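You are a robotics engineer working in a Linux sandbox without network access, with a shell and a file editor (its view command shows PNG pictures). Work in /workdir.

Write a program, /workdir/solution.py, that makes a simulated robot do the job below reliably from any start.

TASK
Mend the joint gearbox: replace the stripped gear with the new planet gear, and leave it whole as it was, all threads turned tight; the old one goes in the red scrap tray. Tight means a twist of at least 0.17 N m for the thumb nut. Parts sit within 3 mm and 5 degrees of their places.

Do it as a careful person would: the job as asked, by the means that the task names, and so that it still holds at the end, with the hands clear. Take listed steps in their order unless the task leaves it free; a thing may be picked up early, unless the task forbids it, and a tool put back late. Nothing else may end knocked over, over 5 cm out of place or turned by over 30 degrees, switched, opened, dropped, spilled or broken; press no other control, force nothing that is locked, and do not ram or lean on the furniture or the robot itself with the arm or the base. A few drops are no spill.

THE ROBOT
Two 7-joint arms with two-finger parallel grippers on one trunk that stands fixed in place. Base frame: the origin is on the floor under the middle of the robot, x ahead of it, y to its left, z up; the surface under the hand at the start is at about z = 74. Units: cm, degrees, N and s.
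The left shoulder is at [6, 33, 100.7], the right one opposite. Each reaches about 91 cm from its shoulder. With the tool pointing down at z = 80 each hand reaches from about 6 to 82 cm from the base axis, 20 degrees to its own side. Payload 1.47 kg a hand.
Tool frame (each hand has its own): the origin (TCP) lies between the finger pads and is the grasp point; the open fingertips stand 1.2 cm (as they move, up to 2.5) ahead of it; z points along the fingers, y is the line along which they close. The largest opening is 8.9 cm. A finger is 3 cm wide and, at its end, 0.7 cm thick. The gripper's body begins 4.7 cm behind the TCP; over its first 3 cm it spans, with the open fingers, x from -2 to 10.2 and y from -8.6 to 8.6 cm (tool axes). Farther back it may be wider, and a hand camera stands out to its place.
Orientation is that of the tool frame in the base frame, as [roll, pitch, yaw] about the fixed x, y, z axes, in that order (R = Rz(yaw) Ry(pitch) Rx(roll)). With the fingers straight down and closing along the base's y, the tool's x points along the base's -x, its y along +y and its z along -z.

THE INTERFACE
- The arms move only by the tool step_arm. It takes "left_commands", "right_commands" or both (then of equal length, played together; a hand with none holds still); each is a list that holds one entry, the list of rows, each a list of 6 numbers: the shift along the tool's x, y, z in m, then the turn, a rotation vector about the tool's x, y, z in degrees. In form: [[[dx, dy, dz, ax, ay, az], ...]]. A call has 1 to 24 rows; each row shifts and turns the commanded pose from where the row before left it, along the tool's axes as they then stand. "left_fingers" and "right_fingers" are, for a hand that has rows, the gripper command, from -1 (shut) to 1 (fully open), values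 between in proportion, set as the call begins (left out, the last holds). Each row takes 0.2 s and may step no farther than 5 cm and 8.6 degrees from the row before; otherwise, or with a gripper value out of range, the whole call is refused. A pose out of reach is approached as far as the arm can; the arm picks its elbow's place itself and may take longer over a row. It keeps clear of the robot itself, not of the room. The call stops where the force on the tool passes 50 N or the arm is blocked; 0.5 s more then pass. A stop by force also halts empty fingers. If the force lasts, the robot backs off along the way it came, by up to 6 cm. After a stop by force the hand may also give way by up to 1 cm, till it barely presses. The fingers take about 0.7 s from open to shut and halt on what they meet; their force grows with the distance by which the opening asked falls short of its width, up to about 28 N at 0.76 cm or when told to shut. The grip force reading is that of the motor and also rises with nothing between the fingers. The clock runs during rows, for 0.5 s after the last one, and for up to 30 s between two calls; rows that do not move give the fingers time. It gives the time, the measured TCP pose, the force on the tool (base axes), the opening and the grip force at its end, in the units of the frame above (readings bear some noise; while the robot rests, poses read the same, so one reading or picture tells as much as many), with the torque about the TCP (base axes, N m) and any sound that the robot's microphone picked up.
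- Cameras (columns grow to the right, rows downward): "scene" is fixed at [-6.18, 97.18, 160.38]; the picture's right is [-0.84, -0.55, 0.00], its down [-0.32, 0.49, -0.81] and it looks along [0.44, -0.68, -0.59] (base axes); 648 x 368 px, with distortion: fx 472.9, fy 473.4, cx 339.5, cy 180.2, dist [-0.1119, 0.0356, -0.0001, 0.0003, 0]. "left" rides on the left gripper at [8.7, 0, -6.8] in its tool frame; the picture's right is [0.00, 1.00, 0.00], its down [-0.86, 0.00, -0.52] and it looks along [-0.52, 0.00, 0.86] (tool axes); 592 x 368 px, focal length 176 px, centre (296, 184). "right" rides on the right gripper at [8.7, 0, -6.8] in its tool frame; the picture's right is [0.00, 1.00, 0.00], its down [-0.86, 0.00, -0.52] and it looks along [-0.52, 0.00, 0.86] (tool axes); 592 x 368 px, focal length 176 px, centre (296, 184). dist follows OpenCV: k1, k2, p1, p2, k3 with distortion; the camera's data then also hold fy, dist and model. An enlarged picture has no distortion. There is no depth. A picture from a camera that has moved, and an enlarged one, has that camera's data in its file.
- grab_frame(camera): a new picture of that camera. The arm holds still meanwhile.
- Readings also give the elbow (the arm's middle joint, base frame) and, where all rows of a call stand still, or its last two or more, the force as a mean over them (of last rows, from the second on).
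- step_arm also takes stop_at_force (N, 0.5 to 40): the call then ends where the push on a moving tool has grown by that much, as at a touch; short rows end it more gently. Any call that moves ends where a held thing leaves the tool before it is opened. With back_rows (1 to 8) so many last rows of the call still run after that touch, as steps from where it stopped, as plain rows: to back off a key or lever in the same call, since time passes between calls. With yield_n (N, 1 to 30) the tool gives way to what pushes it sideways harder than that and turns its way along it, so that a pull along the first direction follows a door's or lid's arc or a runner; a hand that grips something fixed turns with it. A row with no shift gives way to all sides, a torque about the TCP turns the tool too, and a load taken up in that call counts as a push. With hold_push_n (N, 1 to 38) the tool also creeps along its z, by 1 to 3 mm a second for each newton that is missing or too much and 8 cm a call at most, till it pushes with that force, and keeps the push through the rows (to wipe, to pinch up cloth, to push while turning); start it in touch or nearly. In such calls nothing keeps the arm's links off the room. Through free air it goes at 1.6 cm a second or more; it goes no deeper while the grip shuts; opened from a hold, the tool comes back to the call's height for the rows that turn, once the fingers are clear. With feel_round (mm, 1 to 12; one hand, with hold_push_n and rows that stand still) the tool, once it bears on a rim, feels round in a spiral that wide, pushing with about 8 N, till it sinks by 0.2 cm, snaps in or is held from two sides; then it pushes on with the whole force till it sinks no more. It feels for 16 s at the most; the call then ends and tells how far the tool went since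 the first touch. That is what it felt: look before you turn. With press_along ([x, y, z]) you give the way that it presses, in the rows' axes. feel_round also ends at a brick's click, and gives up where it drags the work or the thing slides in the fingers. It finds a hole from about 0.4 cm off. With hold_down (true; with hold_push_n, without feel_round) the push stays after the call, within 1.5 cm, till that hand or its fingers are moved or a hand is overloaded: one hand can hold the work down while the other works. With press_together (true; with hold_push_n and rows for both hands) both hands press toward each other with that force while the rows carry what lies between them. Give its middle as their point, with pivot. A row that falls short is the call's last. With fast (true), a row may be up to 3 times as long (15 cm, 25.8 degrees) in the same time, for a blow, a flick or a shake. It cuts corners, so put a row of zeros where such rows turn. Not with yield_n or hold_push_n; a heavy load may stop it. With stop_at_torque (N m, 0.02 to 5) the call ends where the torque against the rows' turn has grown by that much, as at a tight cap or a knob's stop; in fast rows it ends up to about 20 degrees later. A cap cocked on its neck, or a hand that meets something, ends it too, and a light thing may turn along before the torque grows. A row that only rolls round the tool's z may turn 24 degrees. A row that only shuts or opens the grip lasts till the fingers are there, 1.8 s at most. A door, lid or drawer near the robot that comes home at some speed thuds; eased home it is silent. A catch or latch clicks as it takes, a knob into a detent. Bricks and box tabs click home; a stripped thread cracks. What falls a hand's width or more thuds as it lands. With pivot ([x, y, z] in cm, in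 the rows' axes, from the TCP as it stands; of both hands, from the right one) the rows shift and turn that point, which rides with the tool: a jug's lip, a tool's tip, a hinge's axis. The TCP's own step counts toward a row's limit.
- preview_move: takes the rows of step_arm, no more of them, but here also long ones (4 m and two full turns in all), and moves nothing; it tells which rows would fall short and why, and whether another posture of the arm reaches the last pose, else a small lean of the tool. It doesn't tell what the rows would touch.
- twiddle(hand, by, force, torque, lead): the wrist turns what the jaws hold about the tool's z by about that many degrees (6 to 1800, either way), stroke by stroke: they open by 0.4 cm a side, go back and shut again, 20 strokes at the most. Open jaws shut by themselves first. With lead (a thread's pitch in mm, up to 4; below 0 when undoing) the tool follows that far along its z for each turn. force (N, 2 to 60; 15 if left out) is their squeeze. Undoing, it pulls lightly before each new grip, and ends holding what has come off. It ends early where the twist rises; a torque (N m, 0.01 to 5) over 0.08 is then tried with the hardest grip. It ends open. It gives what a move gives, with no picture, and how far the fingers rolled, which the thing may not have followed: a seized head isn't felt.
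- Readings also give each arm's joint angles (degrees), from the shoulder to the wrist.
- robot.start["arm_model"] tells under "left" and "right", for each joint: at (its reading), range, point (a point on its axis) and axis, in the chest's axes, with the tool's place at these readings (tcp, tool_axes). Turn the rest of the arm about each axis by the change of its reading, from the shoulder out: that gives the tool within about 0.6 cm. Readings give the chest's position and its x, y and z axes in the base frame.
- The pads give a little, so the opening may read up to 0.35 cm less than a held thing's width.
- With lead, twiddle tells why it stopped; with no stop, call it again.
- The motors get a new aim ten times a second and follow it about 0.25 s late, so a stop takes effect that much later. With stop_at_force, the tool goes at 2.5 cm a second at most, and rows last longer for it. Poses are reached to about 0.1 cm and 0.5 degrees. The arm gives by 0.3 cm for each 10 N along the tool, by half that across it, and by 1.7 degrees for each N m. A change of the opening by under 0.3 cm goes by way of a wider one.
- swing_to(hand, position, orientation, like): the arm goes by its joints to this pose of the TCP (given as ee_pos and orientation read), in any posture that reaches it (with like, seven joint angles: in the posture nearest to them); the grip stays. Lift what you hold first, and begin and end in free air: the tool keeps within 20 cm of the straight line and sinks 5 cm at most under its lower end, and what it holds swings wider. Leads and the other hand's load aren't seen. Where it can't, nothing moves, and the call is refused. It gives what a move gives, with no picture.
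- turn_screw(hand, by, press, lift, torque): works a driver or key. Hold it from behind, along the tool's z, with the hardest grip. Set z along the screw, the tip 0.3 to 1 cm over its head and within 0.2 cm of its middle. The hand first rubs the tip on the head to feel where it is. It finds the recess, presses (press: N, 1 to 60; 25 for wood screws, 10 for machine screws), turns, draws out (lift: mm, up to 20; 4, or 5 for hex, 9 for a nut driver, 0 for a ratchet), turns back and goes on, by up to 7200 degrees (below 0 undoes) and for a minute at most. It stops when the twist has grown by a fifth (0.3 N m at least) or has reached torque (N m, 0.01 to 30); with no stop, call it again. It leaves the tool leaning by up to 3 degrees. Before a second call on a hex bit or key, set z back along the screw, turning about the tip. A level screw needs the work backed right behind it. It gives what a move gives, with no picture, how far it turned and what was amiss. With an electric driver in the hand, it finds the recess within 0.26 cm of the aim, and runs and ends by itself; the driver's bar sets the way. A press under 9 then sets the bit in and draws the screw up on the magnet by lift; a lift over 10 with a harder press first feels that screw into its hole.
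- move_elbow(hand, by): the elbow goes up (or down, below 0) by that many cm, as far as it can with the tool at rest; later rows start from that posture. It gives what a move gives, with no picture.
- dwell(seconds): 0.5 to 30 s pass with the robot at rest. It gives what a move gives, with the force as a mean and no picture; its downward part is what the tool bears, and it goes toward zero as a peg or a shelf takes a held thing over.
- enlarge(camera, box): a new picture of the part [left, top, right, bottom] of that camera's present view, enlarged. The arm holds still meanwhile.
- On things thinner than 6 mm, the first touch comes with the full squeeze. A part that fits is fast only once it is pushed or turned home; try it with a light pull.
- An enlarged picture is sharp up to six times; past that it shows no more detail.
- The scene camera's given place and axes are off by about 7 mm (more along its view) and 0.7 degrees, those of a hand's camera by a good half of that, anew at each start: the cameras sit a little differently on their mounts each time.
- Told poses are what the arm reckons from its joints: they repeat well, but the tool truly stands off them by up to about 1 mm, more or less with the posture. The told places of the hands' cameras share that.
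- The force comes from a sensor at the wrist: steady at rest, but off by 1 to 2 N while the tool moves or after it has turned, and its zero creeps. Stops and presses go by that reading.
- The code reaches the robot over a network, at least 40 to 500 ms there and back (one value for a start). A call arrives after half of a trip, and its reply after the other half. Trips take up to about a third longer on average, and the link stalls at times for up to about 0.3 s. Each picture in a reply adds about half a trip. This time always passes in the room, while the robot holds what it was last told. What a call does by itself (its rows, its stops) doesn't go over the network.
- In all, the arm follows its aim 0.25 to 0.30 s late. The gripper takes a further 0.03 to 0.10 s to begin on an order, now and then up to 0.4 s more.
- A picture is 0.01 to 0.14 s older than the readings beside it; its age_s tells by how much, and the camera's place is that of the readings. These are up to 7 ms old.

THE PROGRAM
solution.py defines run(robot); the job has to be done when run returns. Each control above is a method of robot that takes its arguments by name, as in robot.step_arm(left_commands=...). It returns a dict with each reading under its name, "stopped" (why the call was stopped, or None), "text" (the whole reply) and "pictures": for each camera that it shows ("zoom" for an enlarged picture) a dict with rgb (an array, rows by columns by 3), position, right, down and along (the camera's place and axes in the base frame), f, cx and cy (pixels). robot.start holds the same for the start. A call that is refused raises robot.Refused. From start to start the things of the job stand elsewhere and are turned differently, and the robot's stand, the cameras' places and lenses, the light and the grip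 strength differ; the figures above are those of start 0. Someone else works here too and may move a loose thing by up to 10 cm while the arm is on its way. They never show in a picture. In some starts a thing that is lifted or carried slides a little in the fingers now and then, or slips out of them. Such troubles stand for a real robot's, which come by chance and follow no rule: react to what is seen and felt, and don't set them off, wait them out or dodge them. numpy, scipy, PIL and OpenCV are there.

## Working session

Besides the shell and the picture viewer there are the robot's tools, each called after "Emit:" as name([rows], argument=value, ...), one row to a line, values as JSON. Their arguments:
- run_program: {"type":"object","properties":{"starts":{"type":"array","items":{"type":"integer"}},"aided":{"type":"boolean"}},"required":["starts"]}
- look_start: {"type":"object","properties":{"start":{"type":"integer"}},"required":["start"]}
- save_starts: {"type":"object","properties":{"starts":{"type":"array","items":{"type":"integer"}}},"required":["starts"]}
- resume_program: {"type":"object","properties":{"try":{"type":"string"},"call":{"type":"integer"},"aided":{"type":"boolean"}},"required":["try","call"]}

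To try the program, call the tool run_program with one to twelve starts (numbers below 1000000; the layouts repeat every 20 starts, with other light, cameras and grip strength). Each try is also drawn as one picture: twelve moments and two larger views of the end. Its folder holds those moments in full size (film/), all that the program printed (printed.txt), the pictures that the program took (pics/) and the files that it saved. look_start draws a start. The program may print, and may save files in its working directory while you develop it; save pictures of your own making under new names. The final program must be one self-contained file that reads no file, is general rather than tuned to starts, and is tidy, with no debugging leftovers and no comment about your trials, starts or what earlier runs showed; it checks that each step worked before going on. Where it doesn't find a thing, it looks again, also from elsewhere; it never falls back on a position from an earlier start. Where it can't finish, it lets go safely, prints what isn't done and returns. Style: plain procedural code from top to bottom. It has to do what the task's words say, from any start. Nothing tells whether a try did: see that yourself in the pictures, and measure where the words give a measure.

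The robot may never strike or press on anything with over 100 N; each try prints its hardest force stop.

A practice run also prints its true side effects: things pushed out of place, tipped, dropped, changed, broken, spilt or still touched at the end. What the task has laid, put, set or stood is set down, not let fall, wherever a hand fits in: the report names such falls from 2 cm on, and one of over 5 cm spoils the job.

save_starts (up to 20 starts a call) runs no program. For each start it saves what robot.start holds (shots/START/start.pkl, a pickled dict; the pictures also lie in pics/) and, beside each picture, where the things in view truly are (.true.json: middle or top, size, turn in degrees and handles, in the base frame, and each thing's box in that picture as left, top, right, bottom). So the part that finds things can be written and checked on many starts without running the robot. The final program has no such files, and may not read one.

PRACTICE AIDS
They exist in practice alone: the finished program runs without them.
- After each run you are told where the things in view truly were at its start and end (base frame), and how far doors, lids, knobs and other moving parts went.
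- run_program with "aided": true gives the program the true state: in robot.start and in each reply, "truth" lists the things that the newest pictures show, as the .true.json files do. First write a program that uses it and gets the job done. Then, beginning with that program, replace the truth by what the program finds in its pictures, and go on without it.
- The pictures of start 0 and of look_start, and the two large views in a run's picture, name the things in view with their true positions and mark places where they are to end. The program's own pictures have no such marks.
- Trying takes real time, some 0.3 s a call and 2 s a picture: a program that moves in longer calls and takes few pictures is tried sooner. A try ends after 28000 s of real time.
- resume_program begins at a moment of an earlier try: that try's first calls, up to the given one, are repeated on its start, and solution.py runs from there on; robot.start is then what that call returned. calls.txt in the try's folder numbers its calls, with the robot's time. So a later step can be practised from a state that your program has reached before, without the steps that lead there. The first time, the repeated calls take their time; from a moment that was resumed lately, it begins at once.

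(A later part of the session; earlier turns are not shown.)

```bash
cd /workdir/dev; sed -n 480,960p main.py
```

```text
    if pos[2] < CLEAR + hang(rot) - 0.3:
        if move(at_height(pos, CLEAR + hang(rot)), rot, 0.5, stop_at_force=15):
            now.held = None                             # what is caught is not pulled at again
            raise Trouble("the hand caught on something on its way up")


def travel(pos, rot, width=None):
    """Go to a pose, or to over it if it is low, passing above everything."""
    rise()
    pos = at_height(pos, max(pos[2], CLEAR + hang(rot)))
    step = 2.0 if now.held else 4.0
    with suppress(FellShort):
        move(pos, rot, step, may_unwind=True, width=width)
        wrist_flipped = tilt(-rot) < 1 and reading("joint angles")[5] < 0
        if now.held or not wrist_flipped:
            return
    go_high(LOOKOUTS[0])
    move(pos, rot, step, may_unwind=True, width=width)


def lower(pos, rot, beyond, force):
    """Down to a pose, and gently on by up to beyond, till a touch. Returns the height over the pose."""
    if not move(pos + 0.7 * UP, rot, 0.4, stop_at_force=6):
        move(pos - beyond * UP, rot, 0.15, stop_at_force=force)
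    return tool_pose()[0][2] - pos[2]


def in_reach(pos):
    """The nearest point at the same height that the working hand reaches."""
    shoulder = at_height(SHOULDER[now.hand], pos[2])
    most = np.sqrt(REACH ** 2 - max(pos[2] - 78, 0) ** 2)
    return shoulder + (pos - shoulder) * np.clip(apart(pos, shoulder), 20, most) / apart(pos, shoulder)


def go_high(place):
    """Swing to a high place, ending with the elbow up and the camera facing ahead."""
    with suppress(FellShort):                           # the swing also frees an arm that is at a joint's end
        rise()
        pos, rot = tool_pose()
        move(in_reach(at_height(pos, max(pos[2], 102))), rot, width=None if now.held else OPEN)
    place, side = in_reach(np.array(place, float)), MIRROR[now.hand]
    posture = np.array([side * bearing(place - SHOULDER[now.hand]) - 25, 0, 25, 100, 0, 90, side * wrist_for(place, 0)])
    try:
        now.reply = now.robot.swing_to(hand=now.hand, position=place.tolist(), orientation=[180, 0, 180],
                                       like=posture.tolist())
    except now.robot.Refused:
        move(place, down(0), may_unwind=True)
    if now.held:
        follow_held()


# ------------------------------------------------------- room for the hand

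def obstacles(but):
    """What the hand has to keep off, as columns: x, y, top, radius."""
    rim = now.box + circle(6.9, 1.2, 36)[:, :3]
    foot = at_height(now.box, TABLE + 1.2) + grid(np.zeros(3), 6.4, 1.6).reshape(-1, 3) @ turn(-now.box_yaw * UP)
    groups = [(now.box[None], 8.6), (rim, 0.9), (foot, 1.8), (now.clutter, 1),
              (now.box + 4.1 * UP + CARRIER * heading(stud_yaw(np.arange(3.0))), 0.6)]
    for piece in (piece for _, pieces in known_things(but) for piece in pieces):
        top = at_height(piece.mean(0), piece[:, 2].max())
        groups += [(piece[::1 + len(piece) // FACETS], 0.15), (top[None], apart(piece, top).min())]
    return np.vstack([np.column_stack([tops, np.full(len(tops), radius)]) for tops, radius in groups])


def hand_points(width):
    """Points of the hand in the tool frame, each with the room it should have beside and under it."""
    fingers = [(x, side * (width / 2 + y), 2.5 - up, 0.8, 0.2) for up in np.arange(0, 4.1, 0.4)
               for y in (0, 0.8 + 0.57 * up) for side in (-1, 1) for x in (-1.4, -0.7, 0, 0.7, 1.4)]
    body = [(x, y, z, 2.5, 1.5) for z, back in ((-4.7, -2), (-9, -4.5), (-16, -8), (-24, -15))
            for x in np.linspace(back, 10.2, 6) for y in np.linspace(-8, 8, 7)]
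    return np.array(fingers + body)


def crowding(pos, rot, width, columns):
    """0 where the hand has ample room, rising to 2 as it comes near something, and over 4 where it touches."""
    hand = hand_points(width)
    points = pos + hand[:, :3] @ rot.T
    columns = columns[columns[:, 2] > pos[2] - 3.5 + np.maximum(apart(columns[:, :3], pos) - 16, 0) / 2]
    beside, under = cdist(points[:, :2], columns[:, :2]) - columns[:, 3], points[:, 2:] - columns[:, 2]
    beside = np.column_stack([beside, beyond_wall(points) * np.sign(beyond_wall(pos + 2.5 * rot[:, 2])) - 0.2])
    under = np.column_stack([under, points[:, 2] - TRAY_RIM])
    room = np.maximum(beside / hand[:, 3:4], under / hand[:, 4:]).min(initial=1)
    return 2 * (1 - room) ** 2 + 2 * (room < 0)


def roomiest(options, but=None):
    """Of the options (position, orientation, opening, cost), the best for room, reach and turning.

    A grasp that has just failed is avoided.
    """
    columns, wrist_now = obstacles(but), wrist_angle()

    def effort(option):
        pos, rot, _, cost = option
        cost += sum(norm(pos - was) < 0.4 and norm(rot - how) < 0.6 for was, how in now.tried)
        wrist, outward = wrist_for(pos, yaw_and_lean(rot)[0]), pos - SHOULDER[now.hand]
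        if tilt(-rot) > 37:                             # such fingers have to point away from the shoulder
            cost += max(abs(wrap(bearing(rot[:, 2]) - bearing(outward))) - 45, 45 - norm(outward[:2]), 0) / 10
        under_wrist = at_height(pos - 20 * rot[:, 2], pos[2])
        cost += norm(in_reach(under_wrist) - under_wrist) / 4
        return cost + abs(wrist - wrist_now) / 1500 + max(abs(wrist) - 140, 0) / 300

    least, best = np.inf, None
    for option in sorted(options, key=effort):
        if effort(option) >= least:
            break
        cost = effort(option) + crowding(*option[:3], columns)
        if cost < least:
            least, best = cost, option
    if best is None:
        raise Trouble("no pose of the hand will do")
    return best[:3]


def look_from_above(point, height, radius):
    """A close view with the camera that high, nearly straight over the point."""
    options = [(point + (8.7 - 0.22 * height) * heading(yaw) + (height - 6.8) * UP, down(yaw), OPEN, 0)
               for yaw in tool_yaw() + np.arange(0.0, 360, 30)]
    pos, rot, _ = roomiest(options, now.held)
    travel(in_reach(pos), rot)
    return close_view(point, radius)


def free_spots(part):
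    """Some places on the bare table for the part, each with its cost."""
    free = now.bare & (apart(now.map, now.box) > 11.5)
    for other in now.parts:
        if other is not part and other.pos is not None:
            free &= apart(now.map, other.pos) > other.radius + 0.5
    room = 0.5 * ndimage.distance_transform_edt(free) - part.radius
    to_edge = 0.5 * ndimage.distance_transform_edt(now.table) - part.radius
    stretch = apart(now.map, SHOULDER[now.hand])
    cost = apart(now.map, part.pos) + 8 * np.maximum(3.5 - room, 0) + np.maximum(18 - to_edge, 0) ** 2 / 8
    cost += sum(np.maximum(apart(now.map, shoulder) - 60, 0) for shoulder in SHOULDER.values())
    cost[(room < 0.5) | (stretch < 27) | (stretch > REACH - 4)] = np.inf
    if part.period is None:                             # nuts leave the widest place to the plate
        widest = now.map.reshape(-1, 3)[np.argmax(room * np.isfinite(cost))]
        cost += 20 * (apart(now.map, widest) < now.plate.radius + 3.5)
    spots = []
    while len(spots) < 12 and np.isfinite(cost.min()):
        best = np.unravel_index(cost.argmin(), cost.shape)
        spots.append((now.map[best], cost[best] / 60))
        cost[apart(now.map, now.map[best]) < 5] = np.inf
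    if not spots:
        raise Trouble(f"there is no room on the table for the {part.name}")
    return spots


# ------------------------------------------- the table, the tray, the gearbox

def map_table(view):
    """Note where the table is, where it is bare, and how high other things on it may stand."""
    light = np.nan_to_num(sample(view, now.map, cv2.GaussianBlur(view["image"].max(2), (0, 0), 1.0)))
    grey = sample(view, now.map, colour_mask(view, "grey")) > 0.5
    light /= np.percentile(light[grey & (apart(now.map, now.box) < 25)], 65)
    plain = grey & (light > 0.62) & (light < 1.3) & (ndimage.morphological_gradient(light, 3) < 0.13)
    dark, _ = ndimage.label(ndimage.binary_opening(light < 0.5, np.ones((5, 5))))
    floor = np.isin(dark, dark[0]) & (dark > 0)
    near_edge = int(np.percentile(floor.sum(0), 30)) + 8
    floor[near_edge:] = np.maximum.accumulate(floor[near_edge:])      # the wall is as grey as the table
    now.table = ~np.maximum.accumulate(floor[::-1])[::-1]
    now.bare = plain & now.table
    other = now.table & ~plain & (apart(now.map, now.box) > 12) & (apart(now.map, now.tray) > 9)
    depth = 0.5 * ndimage.distance_transform_edt(ndimage.binary_closing(other, iterations=2))
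    now.clutter = (now.map + np.minimum(2 * depth, 27)[..., None] * UP)[::3, ::3][depth[::3, ::3] > 0]


def spot_box(view):
    """Roughly where the blue ring is, or None."""
    places = now.map + (BOX_FLOOR - TABLE) * UP
    blue = np.nan_to_num(sample(view, places + 1.2 * UP, colour_mask(view, "blue")))
    radius = norm(grid(np.zeros(3), 9.5, 0.5), axis=-1)
    band, beside = abs(radius - 6.9) < 0.5, abs(abs(radius - 6.9) - 2) < 0.5
    score = cv2.filter2D(blue, -1, band / band.sum() - beside / beside.sum())
    return places.reshape(-1, 3)[score.argmax()] if score.max() > 0.45 else None


def spot_tray(view):
    """Note the tray's place if the view shows all of it."""
    places = grid(at_height(now.map.mean((0, 1)), TRAY_RIM), 45, 0.25)
    red = ndimage.binary_fill_holes(sample(view, places, colour_mask(view, "red")) > 0.5)
    blobs, count = ndimage.label(ndimage.binary_opening(red, norm(grid(np.zeros(3), 2, 0.25), axis=-1) <= 2))
    for label in range(1, count + 1):
        centre, size, yaw = cv2.minAreaRect(places[blobs == label][:, :2].astype(np.float32))
        if 8.5 < min(size) < 12.5 and 10.5 < max(size) < 15:
            now.tray_rot, now.tray_half = turn(yaw * UP), np.array([5.8, 4.8] if size[0] > size[1] else [4.8, 5.8])
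            eye = (view["eye"] - at_height(centre, TABLE)) @ now.tray_rot
            walls_seen = (eye[:2] - np.clip(eye[:2], -now.tray_half, now.tray_half)) * (TRAY_RIM - TABLE) / eye[2]
            now.tray = at_height(centre, TRAY_FLOOR) - now.tray_rot[:, :2] @ walls_seen / 2
            return True
    return False


def lookouts():
    """Whole pictures of the table from one high place after another."""
    for place in LOOKOUTS:
        go_high(place)
        yield wide_view()


def survey():
    """Find the gearbox and the tray from high up, and map the table."""
    box, tray_seen = None, False
    for view in lookouts():
        tray_seen = spot_tray(view) or tray_seen
        if box is None:
            box, overview = spot_box(view), view
        if box is not None and tray_seen:
            break
    if box is None or now.tray is None:
        raise Trouble("the gearbox or the scrap tray is not to be seen")
    if now.box is None or apart(box, now.box) > 1.2:
        now.box = box
    if not now.held:
        map_table(overview)


def carrier_outline():
    """The tops of the three studs, or of the nuts that cover them."""
    return np.vstack([shifted(nut.outline, stud + (nut.pos[2] - BOX_FLOOR) * UP) if nut.mounted
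                      else shifted(STUD_TOP, stud) for nut, stud in zip(now.nuts, STUDS)])


def place_box(pos, yaw):
    """Note the gearbox's pose; the parts on it go along."""
    now.box, now.box_yaw = pos, yaw
    for part in now.parts:
        if part.mounted:
            part.pos, part.rot = at_height(seat_of(part), part.pos[2]), turn(yaw * UP)


def carrier_yaw(view, centre):
    """Which way the studs stand, whatever is on them."""
    stack = np.vstack([STUD_TOP, HUB[::2], shifted(NUT["outline"][::2], NUT["seat"] * UP)])
    outline = np.vstack([shifted(stack, stud) for stud in STUDS] + [shifted(PLATE["outline"], PLATE["seat"] * UP)])
    _, _, rot = search(view, outline, grid(centre, 0.07, 0.07), 0.07, now.box_yaw + np.arange(-60, 60))
    return bearing(rot[:, 0])


def view_ring():
    """Look down on the gearbox, wherever it now is. Returns the view and the ring's place."""
    for _ in range(3):
        view = look_from_above(now.box + UP, 20, 10)
        centre = match_ring(view, now.box, 2.4)
        if centre is not None:
            return view, at_height(centre, BOX_FLOOR)
        survey()
    raise Trouble("the gearbox's ring is not to be made out")


def locate_box():
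    """Measure the gearbox's pose. Returns the view."""
    view, centre = view_ring()
    pos, rot, _ = fit(view, carrier_outline(), centre, turn(carrier_yaw(view, centre) * UP), (0.05, 0.05, 0, 1), 0.12)
    place_box(pos, bearing(rot[:, 0]))
    return view


def box_in_place():
    """Whether the ring, seen from where the hand is, still lies where it was measured."""
    centre = match_ring(close_view(now.box, 10), now.box, 0.6)
    return centre is not None and apart(centre, now.box) < 0.25


def calibrate():
    """Work out how the hand's camera truly sits, from views all round the gearbox's ring."""
    _, centre = view_ring()
    first = tool_yaw() + wrist_angle() - 140 * np.sign(wrist_angle())
    way, seen = np.sign(wrist_angle()), []
    for swing, ahead, aside, height in ((0, 3, 0, 22), (0, 4, 4, 13), (90, 4, -4, 13), (135, 1, 0, 11),
                                        (180, 4, 0, 13), (180, 0, 0, 20), (270, 1, 0, 11)):
        yaw = first + way * swing
        travel(in_reach(centre + ahead * heading(yaw) + aside * heading(yaw + 90) + height * UP), down(yaw))
        view = close_view(centre + UP, 10)
        pos = match_ring(view, centre, 2.4)
        if pos is None:
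            raise Trouble("the gearbox's ring was lost from sight")
        seen.append((view, edge_hits(view, RING, pos, LEVEL, 0.5, BLUENESS)))

    def errors(x):
        return np.concatenate([misfit(with_mount(view, x[:6]), hits, at_height(x[6:], BOX_FLOOR), LEVEL)
                               for view, hits in seen])

    best = optimize.least_squares(errors, np.r_[STILL, centre[:2]], loss="soft_l1", f_scale=0.02)
    if np.percentile(abs(best.fun), 90) > 0.07:
        raise Trouble("the views of the gearbox do not agree")
    now.mount[now.hand], now.box = best.x[:6], at_height(best.x[6:], BOX_FLOOR)


def stretch_to(hand, points):
    """How far the arm has to reach; next to the other shoulder counts as far."""
    other = SHOULDER[hand] * [1, -1, 1]
    return max(max(apart(point, SHOULDER[hand]), 96 - apart(point, other)) for point in points)


def switch_to(hand):
    """Rest the other hand and balance this one's colours on the grey table."""
    now.hand = "left" if hand == "right" else "right"
    go_high(REST[now.hand])
    now.hand = hand
    view = next(lookouts())
    colours = sample(view, grid(at_height(LOOKOUTS[0], TABLE), 18, 0.5)).reshape(-1, 3)
    colours = colours[colours.min(1) > 50]
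    now.balance[hand] = now.balance[hand] * np.median(colours.mean(1, keepdims=True) / colours, 0)


def use_hand_for(*points):
    """Go on with a calibrated hand that reaches the points; the present one if it does so with ease."""
    best = min(SHOULDER, key=lambda hand: stretch_to(hand, points))
    if stretch_to(now.hand, points) > max(REACH - 3, stretch_to(best, points)):
        switch_to(best)
    if now.hand not in now.mount:
        calibrate()


# ------------------------------------------------------------ finding parts

def evidence(view, part):
    """Per pixel: 1 for the part's colour where no known thing explains it, -1 where the part is not."""
    coloured = colour_mask(view, part.colour)
    explained, hidden = np.zeros_like(coloured), np.zeros_like(coloured)
    margin = np.ones((2 * int(0.25 * view["f"] / (view["eye"][2] - BOX_FLOOR)) + 3,) * 2, np.uint8)
    for colour, pieces in known_things(part):
        mask = silhouette(view, pieces, coloured.shape)
        if colour == part.colour:
            explained |= cv2.dilate(mask, margin) > 0
        else:
            explained &= cv2.erode(mask, margin) == 0
            hidden |= mask > 0
    explained |= colour_mask(view, "glare") & (silhouette(view, [now.box + drum(8.4, 0, 1.2)], hidden.shape) > 0)
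    return np.where(coloured, np.where(explained, 0, 1), np.where(hidden, -0.5, -1)).astype(np.float32)


def sightings(view, part):
    """Places of blobs that have the part's colour and about its size, the likeliest first."""
    blobs = cv2.morphologyEx((evidence(view, part) > 0).astype(np.uint8), cv2.MORPH_OPEN, np.ones((3, 3)))
    _, _, stats, centres = cv2.connectedComponentsWithStats(blobs)
    found = []
    for pixels, centre in zip(stats[1:, cv2.CC_STAT_AREA], centres[1:]):
        ray = view["axes"] @ [*(centre - view["centre"]) / view["f"], 1]
        high, low = ((z + 1 - view["eye"][2]) / min(ray[2], -0.01) for z in (BOX_FLOOR + 1, TABLE))
        on_box = apart(view["eye"] + high * ray, now.box) < 8.5
        depth = high if on_box else low
        place, grain = view["eye"] + depth * ray, depth / view["f"]
        size = pixels * grain ** 2 / norm(ray) / part.area
        around = now.bare[now.table & (abs(apart(now.map, place) - part.radius - 2) < 1)]
        on_table = around.sum() > 0.25 * around.size or apart(place, now.box) < 13 or apart(place, now.tray) < 10
        reached = min(stretch_to(hand, [place]) for hand in SHOULDER) < REACH + 3
        if 0.25 < size < 2.2 and reached and (grain < 0.1 if on_box else on_table):
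            found.append((abs(np.log(size)) + (0 if part.pos is None else apart(place, part.pos) / 20), place))
    return [place for _, place in sorted(found, key=lambda item: item[0])][:3]


def note_lookalikes(view):
    """Note where other things on the table have the colour of a part that is still on the gearbox."""
    for part in now.parts:
        if part.mounted:
            coloured = sample(view, now.map + UP, evidence(view, part)) > 0
            part.lookalikes = now.map[coloured & (apart(now.map, now.box) > 13)]


def upright_grasps(part, pos):
    return [(pos + part.grip * UP, down(tool_yaw() + by), part.width + 1.2, 0) for by in range(0, 360, 15)]


def stands_free(part):
    """Whether the part, as last seen, stands upright on the table or in the tray, and open to a plain grasp."""
    hemmed_in = apart(part.pos, now.box) < 10.5 or abs(beyond_wall(part.pos)) < 2
    missed = any(apart(part.pos, was) < 0.5 for was, _ in now.tried)
    return tilt(part.rot) < 0.1 and part.pos[2] < TABLE + 0.5 and not (hemmed_in or missed)


def note_loose(part, pos, rot):
    """Note a loose part's pose; what the table's map shows there is that part."""
    part.pos, part.rot = pos, rot
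    now.clutter = now.clutter[apart(now.clutter, middle_of(part)) > part.radius + 2]
    now.bare |= now.table & (apart(now.map, middle_of(part)) < part.radius + 1) & (beyond_wall(now.map) > 1)


def stands_near(part, place):
    """Look from over a place; note the part's pose if it stands upright there."""
    place = at_height(place, ground_at(place))
    pos, rot, _ = roomiest(upright_grasps(part, place), part)
    travel(in_reach(pos), rot, OPEN)
    view = close_view(place + UP, part.radius + 2.5)
    cell, yaws = (0.07, [0]) if part.tint is None else (0.2, bearing(part.rot[:, 0]) + np.arange(-60, 60, 5))
    pose = match_part(view, part, grid(place, 1.8, cell), yaws, 0.8)
    if pose:
        note_loose(part, *pose)
    if pose and part is now.new:
        _, _, rot = search(view, TEETH, part.pos, 0.06, range(part.period))
        _, part.rot, quality = fit(view, TEETH, part.pos, rot, (0, 0, 0, 5), 0.1)
        return quality > 0.4
    return pose is not None


def fit_silhouettes(part, seen, place):
    """The pose whose silhouettes cover most evidence in the views, and the mean evidence within them."""
    points, waist = np.vstack(part.solid), part.solid[0][:, 2].mean()
    alone = apart(place, now.box) > 11 + part.radius and apart(place, now.tray) > 8 + part.radius

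    def origin(middle, rot):
        pos, least = middle - waist * rot[:, 2], ground_at(middle) - (points @ rot[2]).min()
        return at_height(pos, least if alone else max(pos[2], least))

    def overlap(middle, rot):
        pos = origin(middle, rot)
        masks = [silhouette(view, [pos + piece[::2] @ rot.T for piece in part.solid], w.shape) for view, w in seen]
        areas = [cv2.countNonZero(mask) for mask in masks]
        return sum(cv2.mean(w, mask)[0] * area for (_, w), mask, area in zip(seen, masks, areas)), sum(areas)

    def climb(middle, rot, largest, steps):
        score = overlap(middle, rot)
        for size in np.geomspace(largest, largest / 8, steps):
            trial = middle + now.random.normal(0, 0.3 * size, 3), turn(now.random.normal(0, 15 * size, 3)) @ rot
            result = overlap(*trial)
            if result > score:
                score, (middle, rot) = result, trial
        return score, middle, rot

    space = np.vstack([grid(place + z * UP, part.radius + 2, 0.25) for z in np.arange(-3, 4, 0.25)])
    votes = sum(np.nan_to_num(sample(view, space, cv2.GaussianBlur(w, (0, 0), 10)), nan=-1) for view, w in seen)
    middle = space[votes > votes.max() - 0.3].mean(0)
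    starts = [turn(spin * UP) @ turn([0, lean, 0]) for lean in range(0, 181, 45) for spin in range(0, 360, 72)]
    rough = sorted((climb(middle, rot, 1.5, 150) for rot in starts), key=lambda result: result[0])
    fine = [climb(middle, rot @ turn([flip, 0, 0]), 0.5, 400) for _, middle, rot in rough[-4:] for flip in (0, 180)]
    (score, area), middle, rot = max(fine, key=lambda result: result[0])
    if alone and part is not now.plate and tilt(rot) > 155:       # it can only stand right on its head
        rot = turn([180, 0, 0])
    return origin(middle, rot), rot, score / max(area, 1)


def lies_near(part, place):
    """Look from four sides; note the part's pose, however it lies, if its silhouettes are there."""
    yaw, seen = bearing(place - SHOULDER[now.hand]) - 50 * MIRROR[now.hand], []
    for ahead, aside in ((2, 10), (5, 0), (2, -10), (-4, 0)):
        pos = place + ahead * heading(yaw) + aside * heading(yaw + 90)
        with suppress(FellShort):
            travel(in_reach(at_height(pos, max(place[2] + 11, CLEAR + 4))), down(yaw), OPEN)
        view = close_view(place, 1.5 * part.radius + 3)
        weights = cv2.resize(evidence(view, part), None, fx=0.5, fy=0.5, interpolation=cv2.INTER_AREA)
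        seen.append(({**view, "f": view["f"] / 2, "centre": view["centre"] / 2 - 0.25}, weights))
    pos, rot, agreement = fit_silhouettes(part, seen, place)
    half_hidden = apart(place, now.box) < 12 or part.period is None and beyond_wall(pos) < 2
    mistaken = np.sum(apart(part.lookalikes, pos + rot[:, 2] * part.height / 2) < 1.2) > 2
    there = agreement > (0.25 if half_hidden else 0.55) and not mistaken
    if there:
        alike = [rot @ turn(by * UP) for by in range(0, 360, part.period or 360)]
        note_loose(part, pos, min(alike, key=lambda turned: norm(turned - part.rot)))
    return there


def search_views():
    """The table from high up, then the gearbox and the tray from near, then the table from elsewhere."""
    views = lookouts()
    yield next(views)
    yield locate_box()
    yield look_from_above(now.tray, 22, 12)
    yield from views


def find(part):
    """Find a loose part and note its pose. True if it stands free."""
    part.mounted = False
    if part.pos is not None and apart(part.pos, now.box) > 9:
        use_hand_for(part.pos)
        if stands_near(part, part.pos):
            return stands_free(part)
    for view in search_views():
        for place in sightings(view, part):
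            use_hand_for(place)
            if stands_near(part, place):
                return stands_free(part)
            if lies_near(part, place):
                return tilt(part.rot) < 20 and stands_near(part, part.pos) and stands_free(part)
    raise Trouble(f"the {part.name} is not to be found")


def over_seat(part):
    """How high the part sits over its seat in the gearbox; None if it is not on there."""
```

```bash
cd /workdir/dev; sed -n 960,1404p main.py
```

```text
    """How high the part sits over its seat in the gearbox; None if it is not on there."""
    seat = seat_of(part)
    rot = roomiest(upright_grasps(part, seat), part)[1]
    travel(in_reach(at_height(seat, CLEAR + 3)), rot, OPEN)
    view = close_view(seat + 1.5 * UP, part.radius + 1.5)
    pose = match_part(view, part, seat + np.outer(np.arange(-0.2, 2, 0.05), UP), [now.box_yaw], part.shown + 0.05)
    part.mounted = pose is not None and apart(pose[0], seat) < 0.3
    if part.mounted:
        part.pos, part.rot = at_height(seat, height_on_plumb(view, part, pose[0], seat)), pose[1]
    return part.pos[2] - seat[2] if part.mounted else None


# ----------------------------------------------------------- handling parts

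def righting_lean(part, grip_rot):
    """The lean of the tool, within what wrist and table allow, that brings the part near to upright.

    From its head, a nut is only laid on its side; a gear or the plate is turned till it tips the right way.
    """
    most, enough = (55, 12) if tilt(part.rot) < 155 else (55, 106) if part.period is None else (75, 12)
    return min(range(-35, most + 1, 5), key=lambda lean: max(tilt(down(0, lean) @ grip_rot), enough) + abs(lean) / 4)


def holds(points, radius):
    """Where the pads can close on opposite walls of a part, given as points along the tool's axes.

    Yields the TCP's place, the width between the pads and a cost for a shallow, skew or one-sided hold.
    """
    for aside, depth in product(radius * np.linspace(-0.75, 0.75, 5), np.arange(0.4, 3.3, 0.12)):
        tips = points[:, 2].min() + depth
        between = points[(abs(points[:, 0] - aside) < 1.5) & (points[:, 2] < tips)]
        if len(between) < 20:
            continue
        low, high = between[:, 1].min(), between[:, 1].max()
        one, other = (between[abs(between[:, 1] - y) < 0.03][:, ::2] for y in (low, high))
        contacts = np.array([one.mean(0), other.mean(0)])
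        bite, off_middle = tips - contacts[:, 1].max(), abs(contacts[:, 0] - aside).max()
        if bite > 0.15 and 1.3 < high - low < OPEN - 1:
            skew = cdist(one, other).min() / (high - low)
            cost = 0.07 / min(bite, 0.8) ** 2 + 3 * skew + 0.3 * off_middle ** 2 + max(abs(aside) - 1, 0) / 3
            yield (aside, (low + high) / 2, tips - 2.5), high - low, cost


def grasps(part):
    """Ways to take a part that lies anyhow; cheaper where it can then be stood up."""
    drums = np.vstack(part.solid).reshape(-1, 2, FACETS, 3) - part.height / 2 * UP
    walls = np.linspace(drums[:, 0], drums[:, 1], 10).reshape(-1, 3) @ part.rot.T
    middle, options = middle_of(part), []
    hemmed_in = apart(middle, now.box) < 9
    for yaw, lean in product(bearing(part.rot[:, 2]) + np.arange(0, 360, 15), (-35, -20, 0, 25, 55)):
        rot = down(yaw, lean)
        askew = tilt(down(0, righting_lean(part, rot.T @ part.rot)) @ rot.T @ part.rot)
        whim = 0.3 * now.random.random()                # a second try is not the same as the first
        extra = max(askew, 15) / (300 if hemmed_in else 30) + abs(lean) / 200 + whim
        for place, width, cost in holds(walls @ rot, part.radius):
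            pos = middle + rot @ place
            if pos[2] - hang(rot) > ground_at(middle) + 0.1:
                options += [(pos, rot, width + gap, cost + extra - gap / 2) for gap in (0.6, 1.1)]
    return options


def close_on(part):
    play([STILL], width=0)
    if reading("gripper_width") < 1.1:
        raise Trouble(f"the fingers did not close on the {part.name}")


def note_held(part):
    pos, rot = tool_pose()
    now.held, now.grip, part.mounted = part, ((part.pos - pos) @ rot, rot.T @ part.rot), False
    now.tried.clear()


def reach_for(part, pos, rot, width):
    now.tried.append((pos, rot))
    travel(pos, rot, width)
    if move(pos, rot, 0.4, stop_at_force=6) and tool_pose()[0][2] > pos[2] + 0.3:
        raise Trouble(f"the fingers met something on their way to the {part.name}")


def draw_inward(part):
    """Set the shut fingertips on a part in the tray, and draw it toward the tray's middle."""
    yaw = bearing(now.tray - part.pos)
    top = at_height(middle_of(part), part.pos[2] + (np.vstack(part.solid) @ part.rot[2]).max())
    pos, rot, _ = roomiest([(top + 1.1 * heading(yaw) + 2.5 * UP, down(yaw + by), 0, 0) for by in (0, 180)], part)
    travel(pos, rot, 0)
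    lower(pos, rot, 0.8, 2)
    play([[0, 0, 0.12, 0, 0, 0], STILL] + [[*(0.25 * heading(yaw) @ rot), 0, 0, 0]] * 8)


def pick(part):
    plain = part.mounted or stands_free(part)
    grasp = roomiest(upright_grasps(part, part.pos) if plain else grasps(part), part)
    barred = not part.mounted and crowding(*grasp, obstacles(part)) > 2
    if barred and now.plate.mounted and apart(part.pos, now.box) < 9:
        raise Buried(f"the keeper plate bars the way to the {part.name}")
    if barred and in_tray(part.pos):
        draw_inward(part)
        raise Trouble(f"the {part.name} had to be drawn away from the tray's wall")
    reach_for(part, *grasp)
    close_on(part)
    note_held(part)


def setting_poses(spots, lean):
    """Tool poses that rest the held part on one of the spots."""
    middle, width = now.grip[0] + now.grip[1][:, 2] * now.held.height / 2, reading("gripper_width") + 1.4
    return [(at_height(spot - rot @ middle, spot[2] + hang(rot)), rot, width, cost)
            for spot, cost in spots for rot in (down(tool_yaw() + by, lean) for by in range(0, 360, 20))]


def release():
    now.held = None
    play([STILL], width=reading("gripper_width") + 1.2)
    rise()


def set_down(righting=True):
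    """Stand the held part on a free place of the table, as upright as the grip allows."""
    rise()
    lean = righting_lean(now.held, now.grip[1]) if righting else 0
    pos, rot, _ = roomiest(setting_poses(free_spots(now.held), lean), now.held)
    travel(pos, rot)
    lower(pos, rot, 3.0, 3)
    release()


def measure_grip(standing=False):
    """See how the upright part sits in the fingers: while it still stands, or else how far it has slid down."""
    part = now.held
    view = close_view(middle_of(part), part.radius + 1.3)
    places = grid(part.pos, 0.42, 0.06) if standing else part.pos + np.outer(np.arange(-1.2, 0.8, 0.05), UP)
    pose = match_part(view, part, places, [bearing(part.rot[:, 0])], part.shown)
    if pose is None or abs(reading("gripper_width") - part.width) > 0.2:
        raise Trouble(f"the {part.name} does not sit straight in the fingers")
    seen, part.rot = pose
    part.pos = seen if standing else at_height(part.pos, height_on_plumb(view, part, seen, part.pos))
    note_held(part)


def fetch(part):
    """Take a loose part upright; first stand it up, or bring it nearer, if need be."""
    for _ in range(TRIES):
        if find(part):
            hand = now.hand
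            use_hand_for(part.pos, seat_of(part))
            if stretch_to(now.hand, (part.pos, seat_of(part))) < REACH:
                if hand == now.hand or stands_near(part, part.pos):
                    break
                continue
        use_hand_for(part.pos)
        pick(part)
        set_down()
    else:
        raise Trouble(f"the {part.name} does not stay upright")
    pick(part)
    measure_grip(standing=True)


def let_go():
    """Leave the hand empty and clear of the work; what it holds is set down, at worst right where it is."""
    if now.held:
        with suppress(Trouble):
            return set_down(righting=False)
    if now.held:
        pos, rot = tool_pose()
        lower(at_height(pos, TABLE + hang(rot)), rot, 1, 3)
    release()


# ----------------------------------------------------------------- threads

def comes_off():
    """Pull lightly at the gripped nut, and go back if its thread still holds it."""
    slack = reading("wrist_force")[2]
    for pulls in range(1, 4):
        play([[0, 0, -0.17, 0, 0, 0], STILL])
        if abs(reading("wrist_force")[2] - slack) > 1.5:
            play([[0, 0, 0.17 * pulls, 0, 0, 0]])
            return False
    return True


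def unscrew(nut, height):
    """Turn the nut off its stud; ends holding it."""
    pos = at_height(seat_of(nut), nut.pos[2] + nut.grip - 0.05)
    reach_for(nut, pos, down(wrist_for(pos, 0) - STROKE / 2), nut.width + 1)
    for _ in range(14):
        close_on(nut)
        roll(-STROKE, along_thread=True)
        height += PITCH * STROKE / 360
        if height > THREAD - 0.05 and comes_off():
            nut.pos = tool_pose()[0] - nut.grip * UP
            return note_held(nut)
        roll(STROKE, width=nut.width + 1)
    raise Trouble(f"the {nut.name} does not come off")


def screw_on(nut):
    """Run the held nut, which touches its stud, most of the way down the thread."""
    now.held = None
    for _ in range(int(THREAD / PITCH * 360 / STROKE)):
        if roll(STROKE, along_thread=True, stop_at_torque=0.2):
            break
        roll(-STROKE, width=nut.width + 1)
        close_on(nut)


def tighten(nut):
    """Turn the nut till it takes the torque, and then on till the fingers slip."""
    for torque in TORQUES:
        now.reply = now.robot.twiddle(hand=now.hand, by=540, force=15, torque=torque, lead=10 * PITCH)
        if "rose to the torque" in now.reply["text"]:
            break
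    else:
        raise Trouble(f"the {nut.name} does not get tight")
    roll(-wrist_angle() - 60)
    close_on(nut)
    roll(120)


# ------------------------------------------------------------------- steps

def get_ready():
    """Find the gearbox, calibrate a hand on it and see which gear is the stripped one."""
    switch_to("right")
    survey()
    use_hand_for(*(now.box + STUDS), *(now.box - STUDS))
    for part in (*now.nuts, now.plate):
        part.pos, part.mounted = seat_of(part), True
    view = locate_box()
    face = np.vstack([circle(radius, 1.2, 36)[:, :3] for radius in (1.3, 1.5, 1.7, 1.9)])
    brown = [share(view, "brown", now.box + CARRIER * heading(stud_yaw(k)) + face) for k in range(3)]
    if max(brown) < 0.1 + 1.5 * sorted(brown)[1]:
        raise Trouble("the stripped gear cannot be told from the others")
    now.old.stud = now.new.stud = int(np.argmax(brown))
    now.old.pos, now.old.mounted = seat_of(now.old), True
    note_lookalikes(next(lookouts()))


def take(part):
    """Take hold of a part, on its seat or wherever else it lies."""
    if apart(part.pos, seat_of(part)) < 3:
        use_hand_for(seat_of(part))
        locate_box()
        height = over_seat(part)
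        if height is not None:
            return unscrew(part, height) if part.period is None else pick(part)
    find(part)
    pick(part)


def take_off(part):
    """Take a nut or the plate off the gearbox and set it on the table."""
    survey()
    if apart(part.pos, now.box) < 12 or not find(part):
        take(part)
        set_down()
        find(part)
    if apart(part.pos, now.box) < 9 + part.radius:
        raise Trouble(f"the {part.name} is still on the gearbox")


def view_tray():
    """Look down on the tray, wherever it now is."""
    for _ in range(2):
        view = look_from_above(now.tray, 26, 13)
        if spot_tray(view):
            return view
        survey()
    raise Trouble("the scrap tray is not to be made out")


def lies_in_tray(gear):
    use_hand_for(now.tray)
    return any(in_tray(place) for place in sightings(view_tray(), gear))


def scrap(gear):
    """Lay the stripped gear in the scrap tray, unless it is there."""
    survey()
    if now.scrapped and any(in_tray(place) for place in sightings(close_view(now.tray, 12), gear)):
        return
    while min(stretch_to(hand, (gear.pos, now.tray)) for hand in SHOULDER) > REACH and gear.mounted:
        take_off(gear)
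    use_hand_for(gear.pos, now.tray)
    take(gear)
    view_tray()
    pos, rot, _ = roomiest(setting_poses([(now.tray, 0)], 0), gear)
    travel(pos, rot)
    if lower(pos, rot, 1.5, 3) > 1.3:
        raise Trouble(f"the {gear.name} met something on its way into the tray")
    release()
    now.scrapped = lies_in_tray(gear)
    if not now.scrapped:
        raise Trouble(f"the {gear.name} is not in the tray")


def meshing_yaw(view, gear):
    """The yaw at which the gear's teeth fall into the gaps of the ring."""
    angles = np.arange(0, 360, 0.5)
    teeth = now.box + 1.14 * UP + np.array([6.25, 6.35, 6.45])[:, None, None] * heading(angles)
    blue = np.nan_to_num(sample(view, teeth) @ BLUENESS).mean(0)
    gap = np.angle(-(blue * np.exp(1j * np.radians(RING_TEETH * angles))).sum(), deg=True) / RING_TEETH
    return stud_yaw(gear.stud) + wrap(gap - stud_yaw(gear.stud), 360 / RING_TEETH) * RING_TEETH / GEAR_TEETH


def seating_pose(part, yaw):
    """The tool pose that has the held part on its seat, turned to yaw."""
    rot = down(yaw - bearing(down(0) @ now.grip[1][:, 0]))
    return seat_of(part) - rot @ now.grip[0], rot


def bring_over_seat(part):
    """Fetch the part and line it up over its seat. Returns the tool pose that seats it."""
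    fetch(part)
    for _ in range(3):
        view = locate_box()
        if part is now.new:
            yaws = meshing_yaw(view, part) + np.arange(0, 360, part.period)
            rot = roomiest([(*seating_pose(part, yaw), part.width + 1.6, 0) for yaw in yaws], part)[1]
            yaw = bearing(rot @ now.grip[1][:, 0])
        elif part is now.plate:
            yaw = now.box_yaw
        else:
            yaw = bearing(part.rot[:, 0]) + wrist_for(seat_of(part), tool_yaw()) + STROKE / 2
        travel(*seating_pose(part, yaw))
        if box_in_place():
            measure_grip()
            pos, rot = seating_pose(part, yaw)
            move(at_height(pos, tool_pose()[0][2] - 0.4), rot)
            return pos, rot
    raise Trouble("the gearbox does not stay in place")


def height_left(part):
    """How far over its seat the held part is; the camera tells if it slid in the fingers."""
    with suppress(Trouble):
        measure_grip()
    return part.pos[2] - seat_of(part)[2]


def push_home(part, pos, rot):
    """Lower the gear or the plate onto its seat, working it in where it catches."""
    if not move(pos + (4.5 - part.seat) * UP, rot, 0.3, stop_at_force=6):
        move(pos - 0.4 * UP, rot, 0.2, stop_at_force=6)
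    for _ in range(3):
        height = height_left(part)
        if height < SEATED:
            return
        if not box_in_place():
            break
        if part is now.new and height < 1.4:
            play([[0, 0, 0, 0, 0, a] for a in (3, 3, -3, -3, -3, -3, -3, -3, 3, 3, 3, 3, 3, 3, 3, 3, -4, -4, -4)],
                 hold_push_n=6)
        else:
            play([STILL] * 3, hold_push_n=8, feel_round=3)
    if height_left(part) > SEATED:
        raise Trouble(f"the {part.name} does not go down onto its seat")


def put_on(part):
    """Seat the new gear, the plate or a nut; a nut is turned tight."""
    survey()
    height = None
    if part.pos is not None and apart(part.pos, seat_of(part)) < 3:
        locate_box()
        height = over_seat(part)
    if height is not None and height > SEATED:
        take_off(part)
    if not part.mounted:
        pos, rot = bring_over_seat(part)
        if part.period:
            push_home(part, pos, rot)
        elif abs(lower(pos + THREAD * UP, rot, 0.6, 4)) < 0.45 or abs(height_left(part) - THREAD) < 0.3:
            screw_on(part)
        else:
            raise Trouble(f"the {part.name} did not meet its stud")
    elif part.period is None:
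        reach_for(part, part.pos + part.grip * UP, down(tool_yaw()), part.width + 1)
    if part.period is None:
        tighten(part)
    release()
    part.pos, part.mounted = seat_of(part), True
    locate_box()
    check_seated(part)


def check_seated(part):
    height = over_seat(part)
    if height is None or height > SEATED:
        raise Trouble(f"the {part.name} is not on its seat")


def plan():
    """The job's steps as text, function and part. Each first looks whether it is done already."""
    covers = sorted((*now.nuts, now.plate), key=lambda part: not part.mounted)
    return ([(f"take off the {part.name}", take_off, part) for part in covers]
            + [("lay the stripped gear in the scrap tray", scrap, now.old)]
            + [(f"put on the {part.name}", put_on, part) for part in (now.new, now.plate, *now.nuts)]
            + [("see that the stripped gear is still in the tray", scrap, now.old)])


def attempt(text, step, *args):
    """Try a step, each time with an empty hand, till it works. Returns the last trouble if it does not."""
    for _ in range(TRIES):
        try:
            let_go()
            return step(*args)
        except (Trouble, now.robot.Refused) as trouble:
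            print(f"Trying to {text}: {trouble}.")
            last = trouble
        if isinstance(last, Buried):
            break
    return last


def mend():
    """Do the job. Returns what is left undone."""
    if attempt("find the gearbox", get_ready):
        return ["find the gearbox, and all of the repair"]
    steps, restarts = plan(), 0
    while steps:
        trouble = attempt(*steps[0])
        if trouble is None:
            steps.pop(0)
        elif isinstance(trouble, Buried) and restarts < 3:
            steps, restarts = plan(), restarts + 1
        else:
            break
    return [text for text, _, _ in steps]


def run(robot):
    nuts = [new_part(f"{which} thumb nut", NUT, "gold", k) for k, which in enumerate(("first", "second", "third"))]
    plate = new_part("keeper plate", PLATE, "red", None)
    old, new = new_part("stripped gear", GEAR, "brown", None), new_part("new gear", GEAR, "cream", None)
    vars(now).update(
        robot=robot, reply=robot.start, hand="right", held=None, tried=[], mount={}, scrapped=False,
        balance={hand: np.ones(3, np.float32) for hand in SHOULDER}, random=np.random.default_rng(0),
        map=grid(np.array([50, -5, TABLE]), 45, 0.5), box=None, box_yaw=0.0, tray=None,
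        nuts=nuts, plate=plate, old=old, new=new, parts=[old, new, plate, *nuts])
    undone = mend()
    attempt("take the hand away", lambda: go_high(REST[now.hand]))
    print("Not done: " + "; ".join(undone) if undone else "The gearbox is mended.")
```

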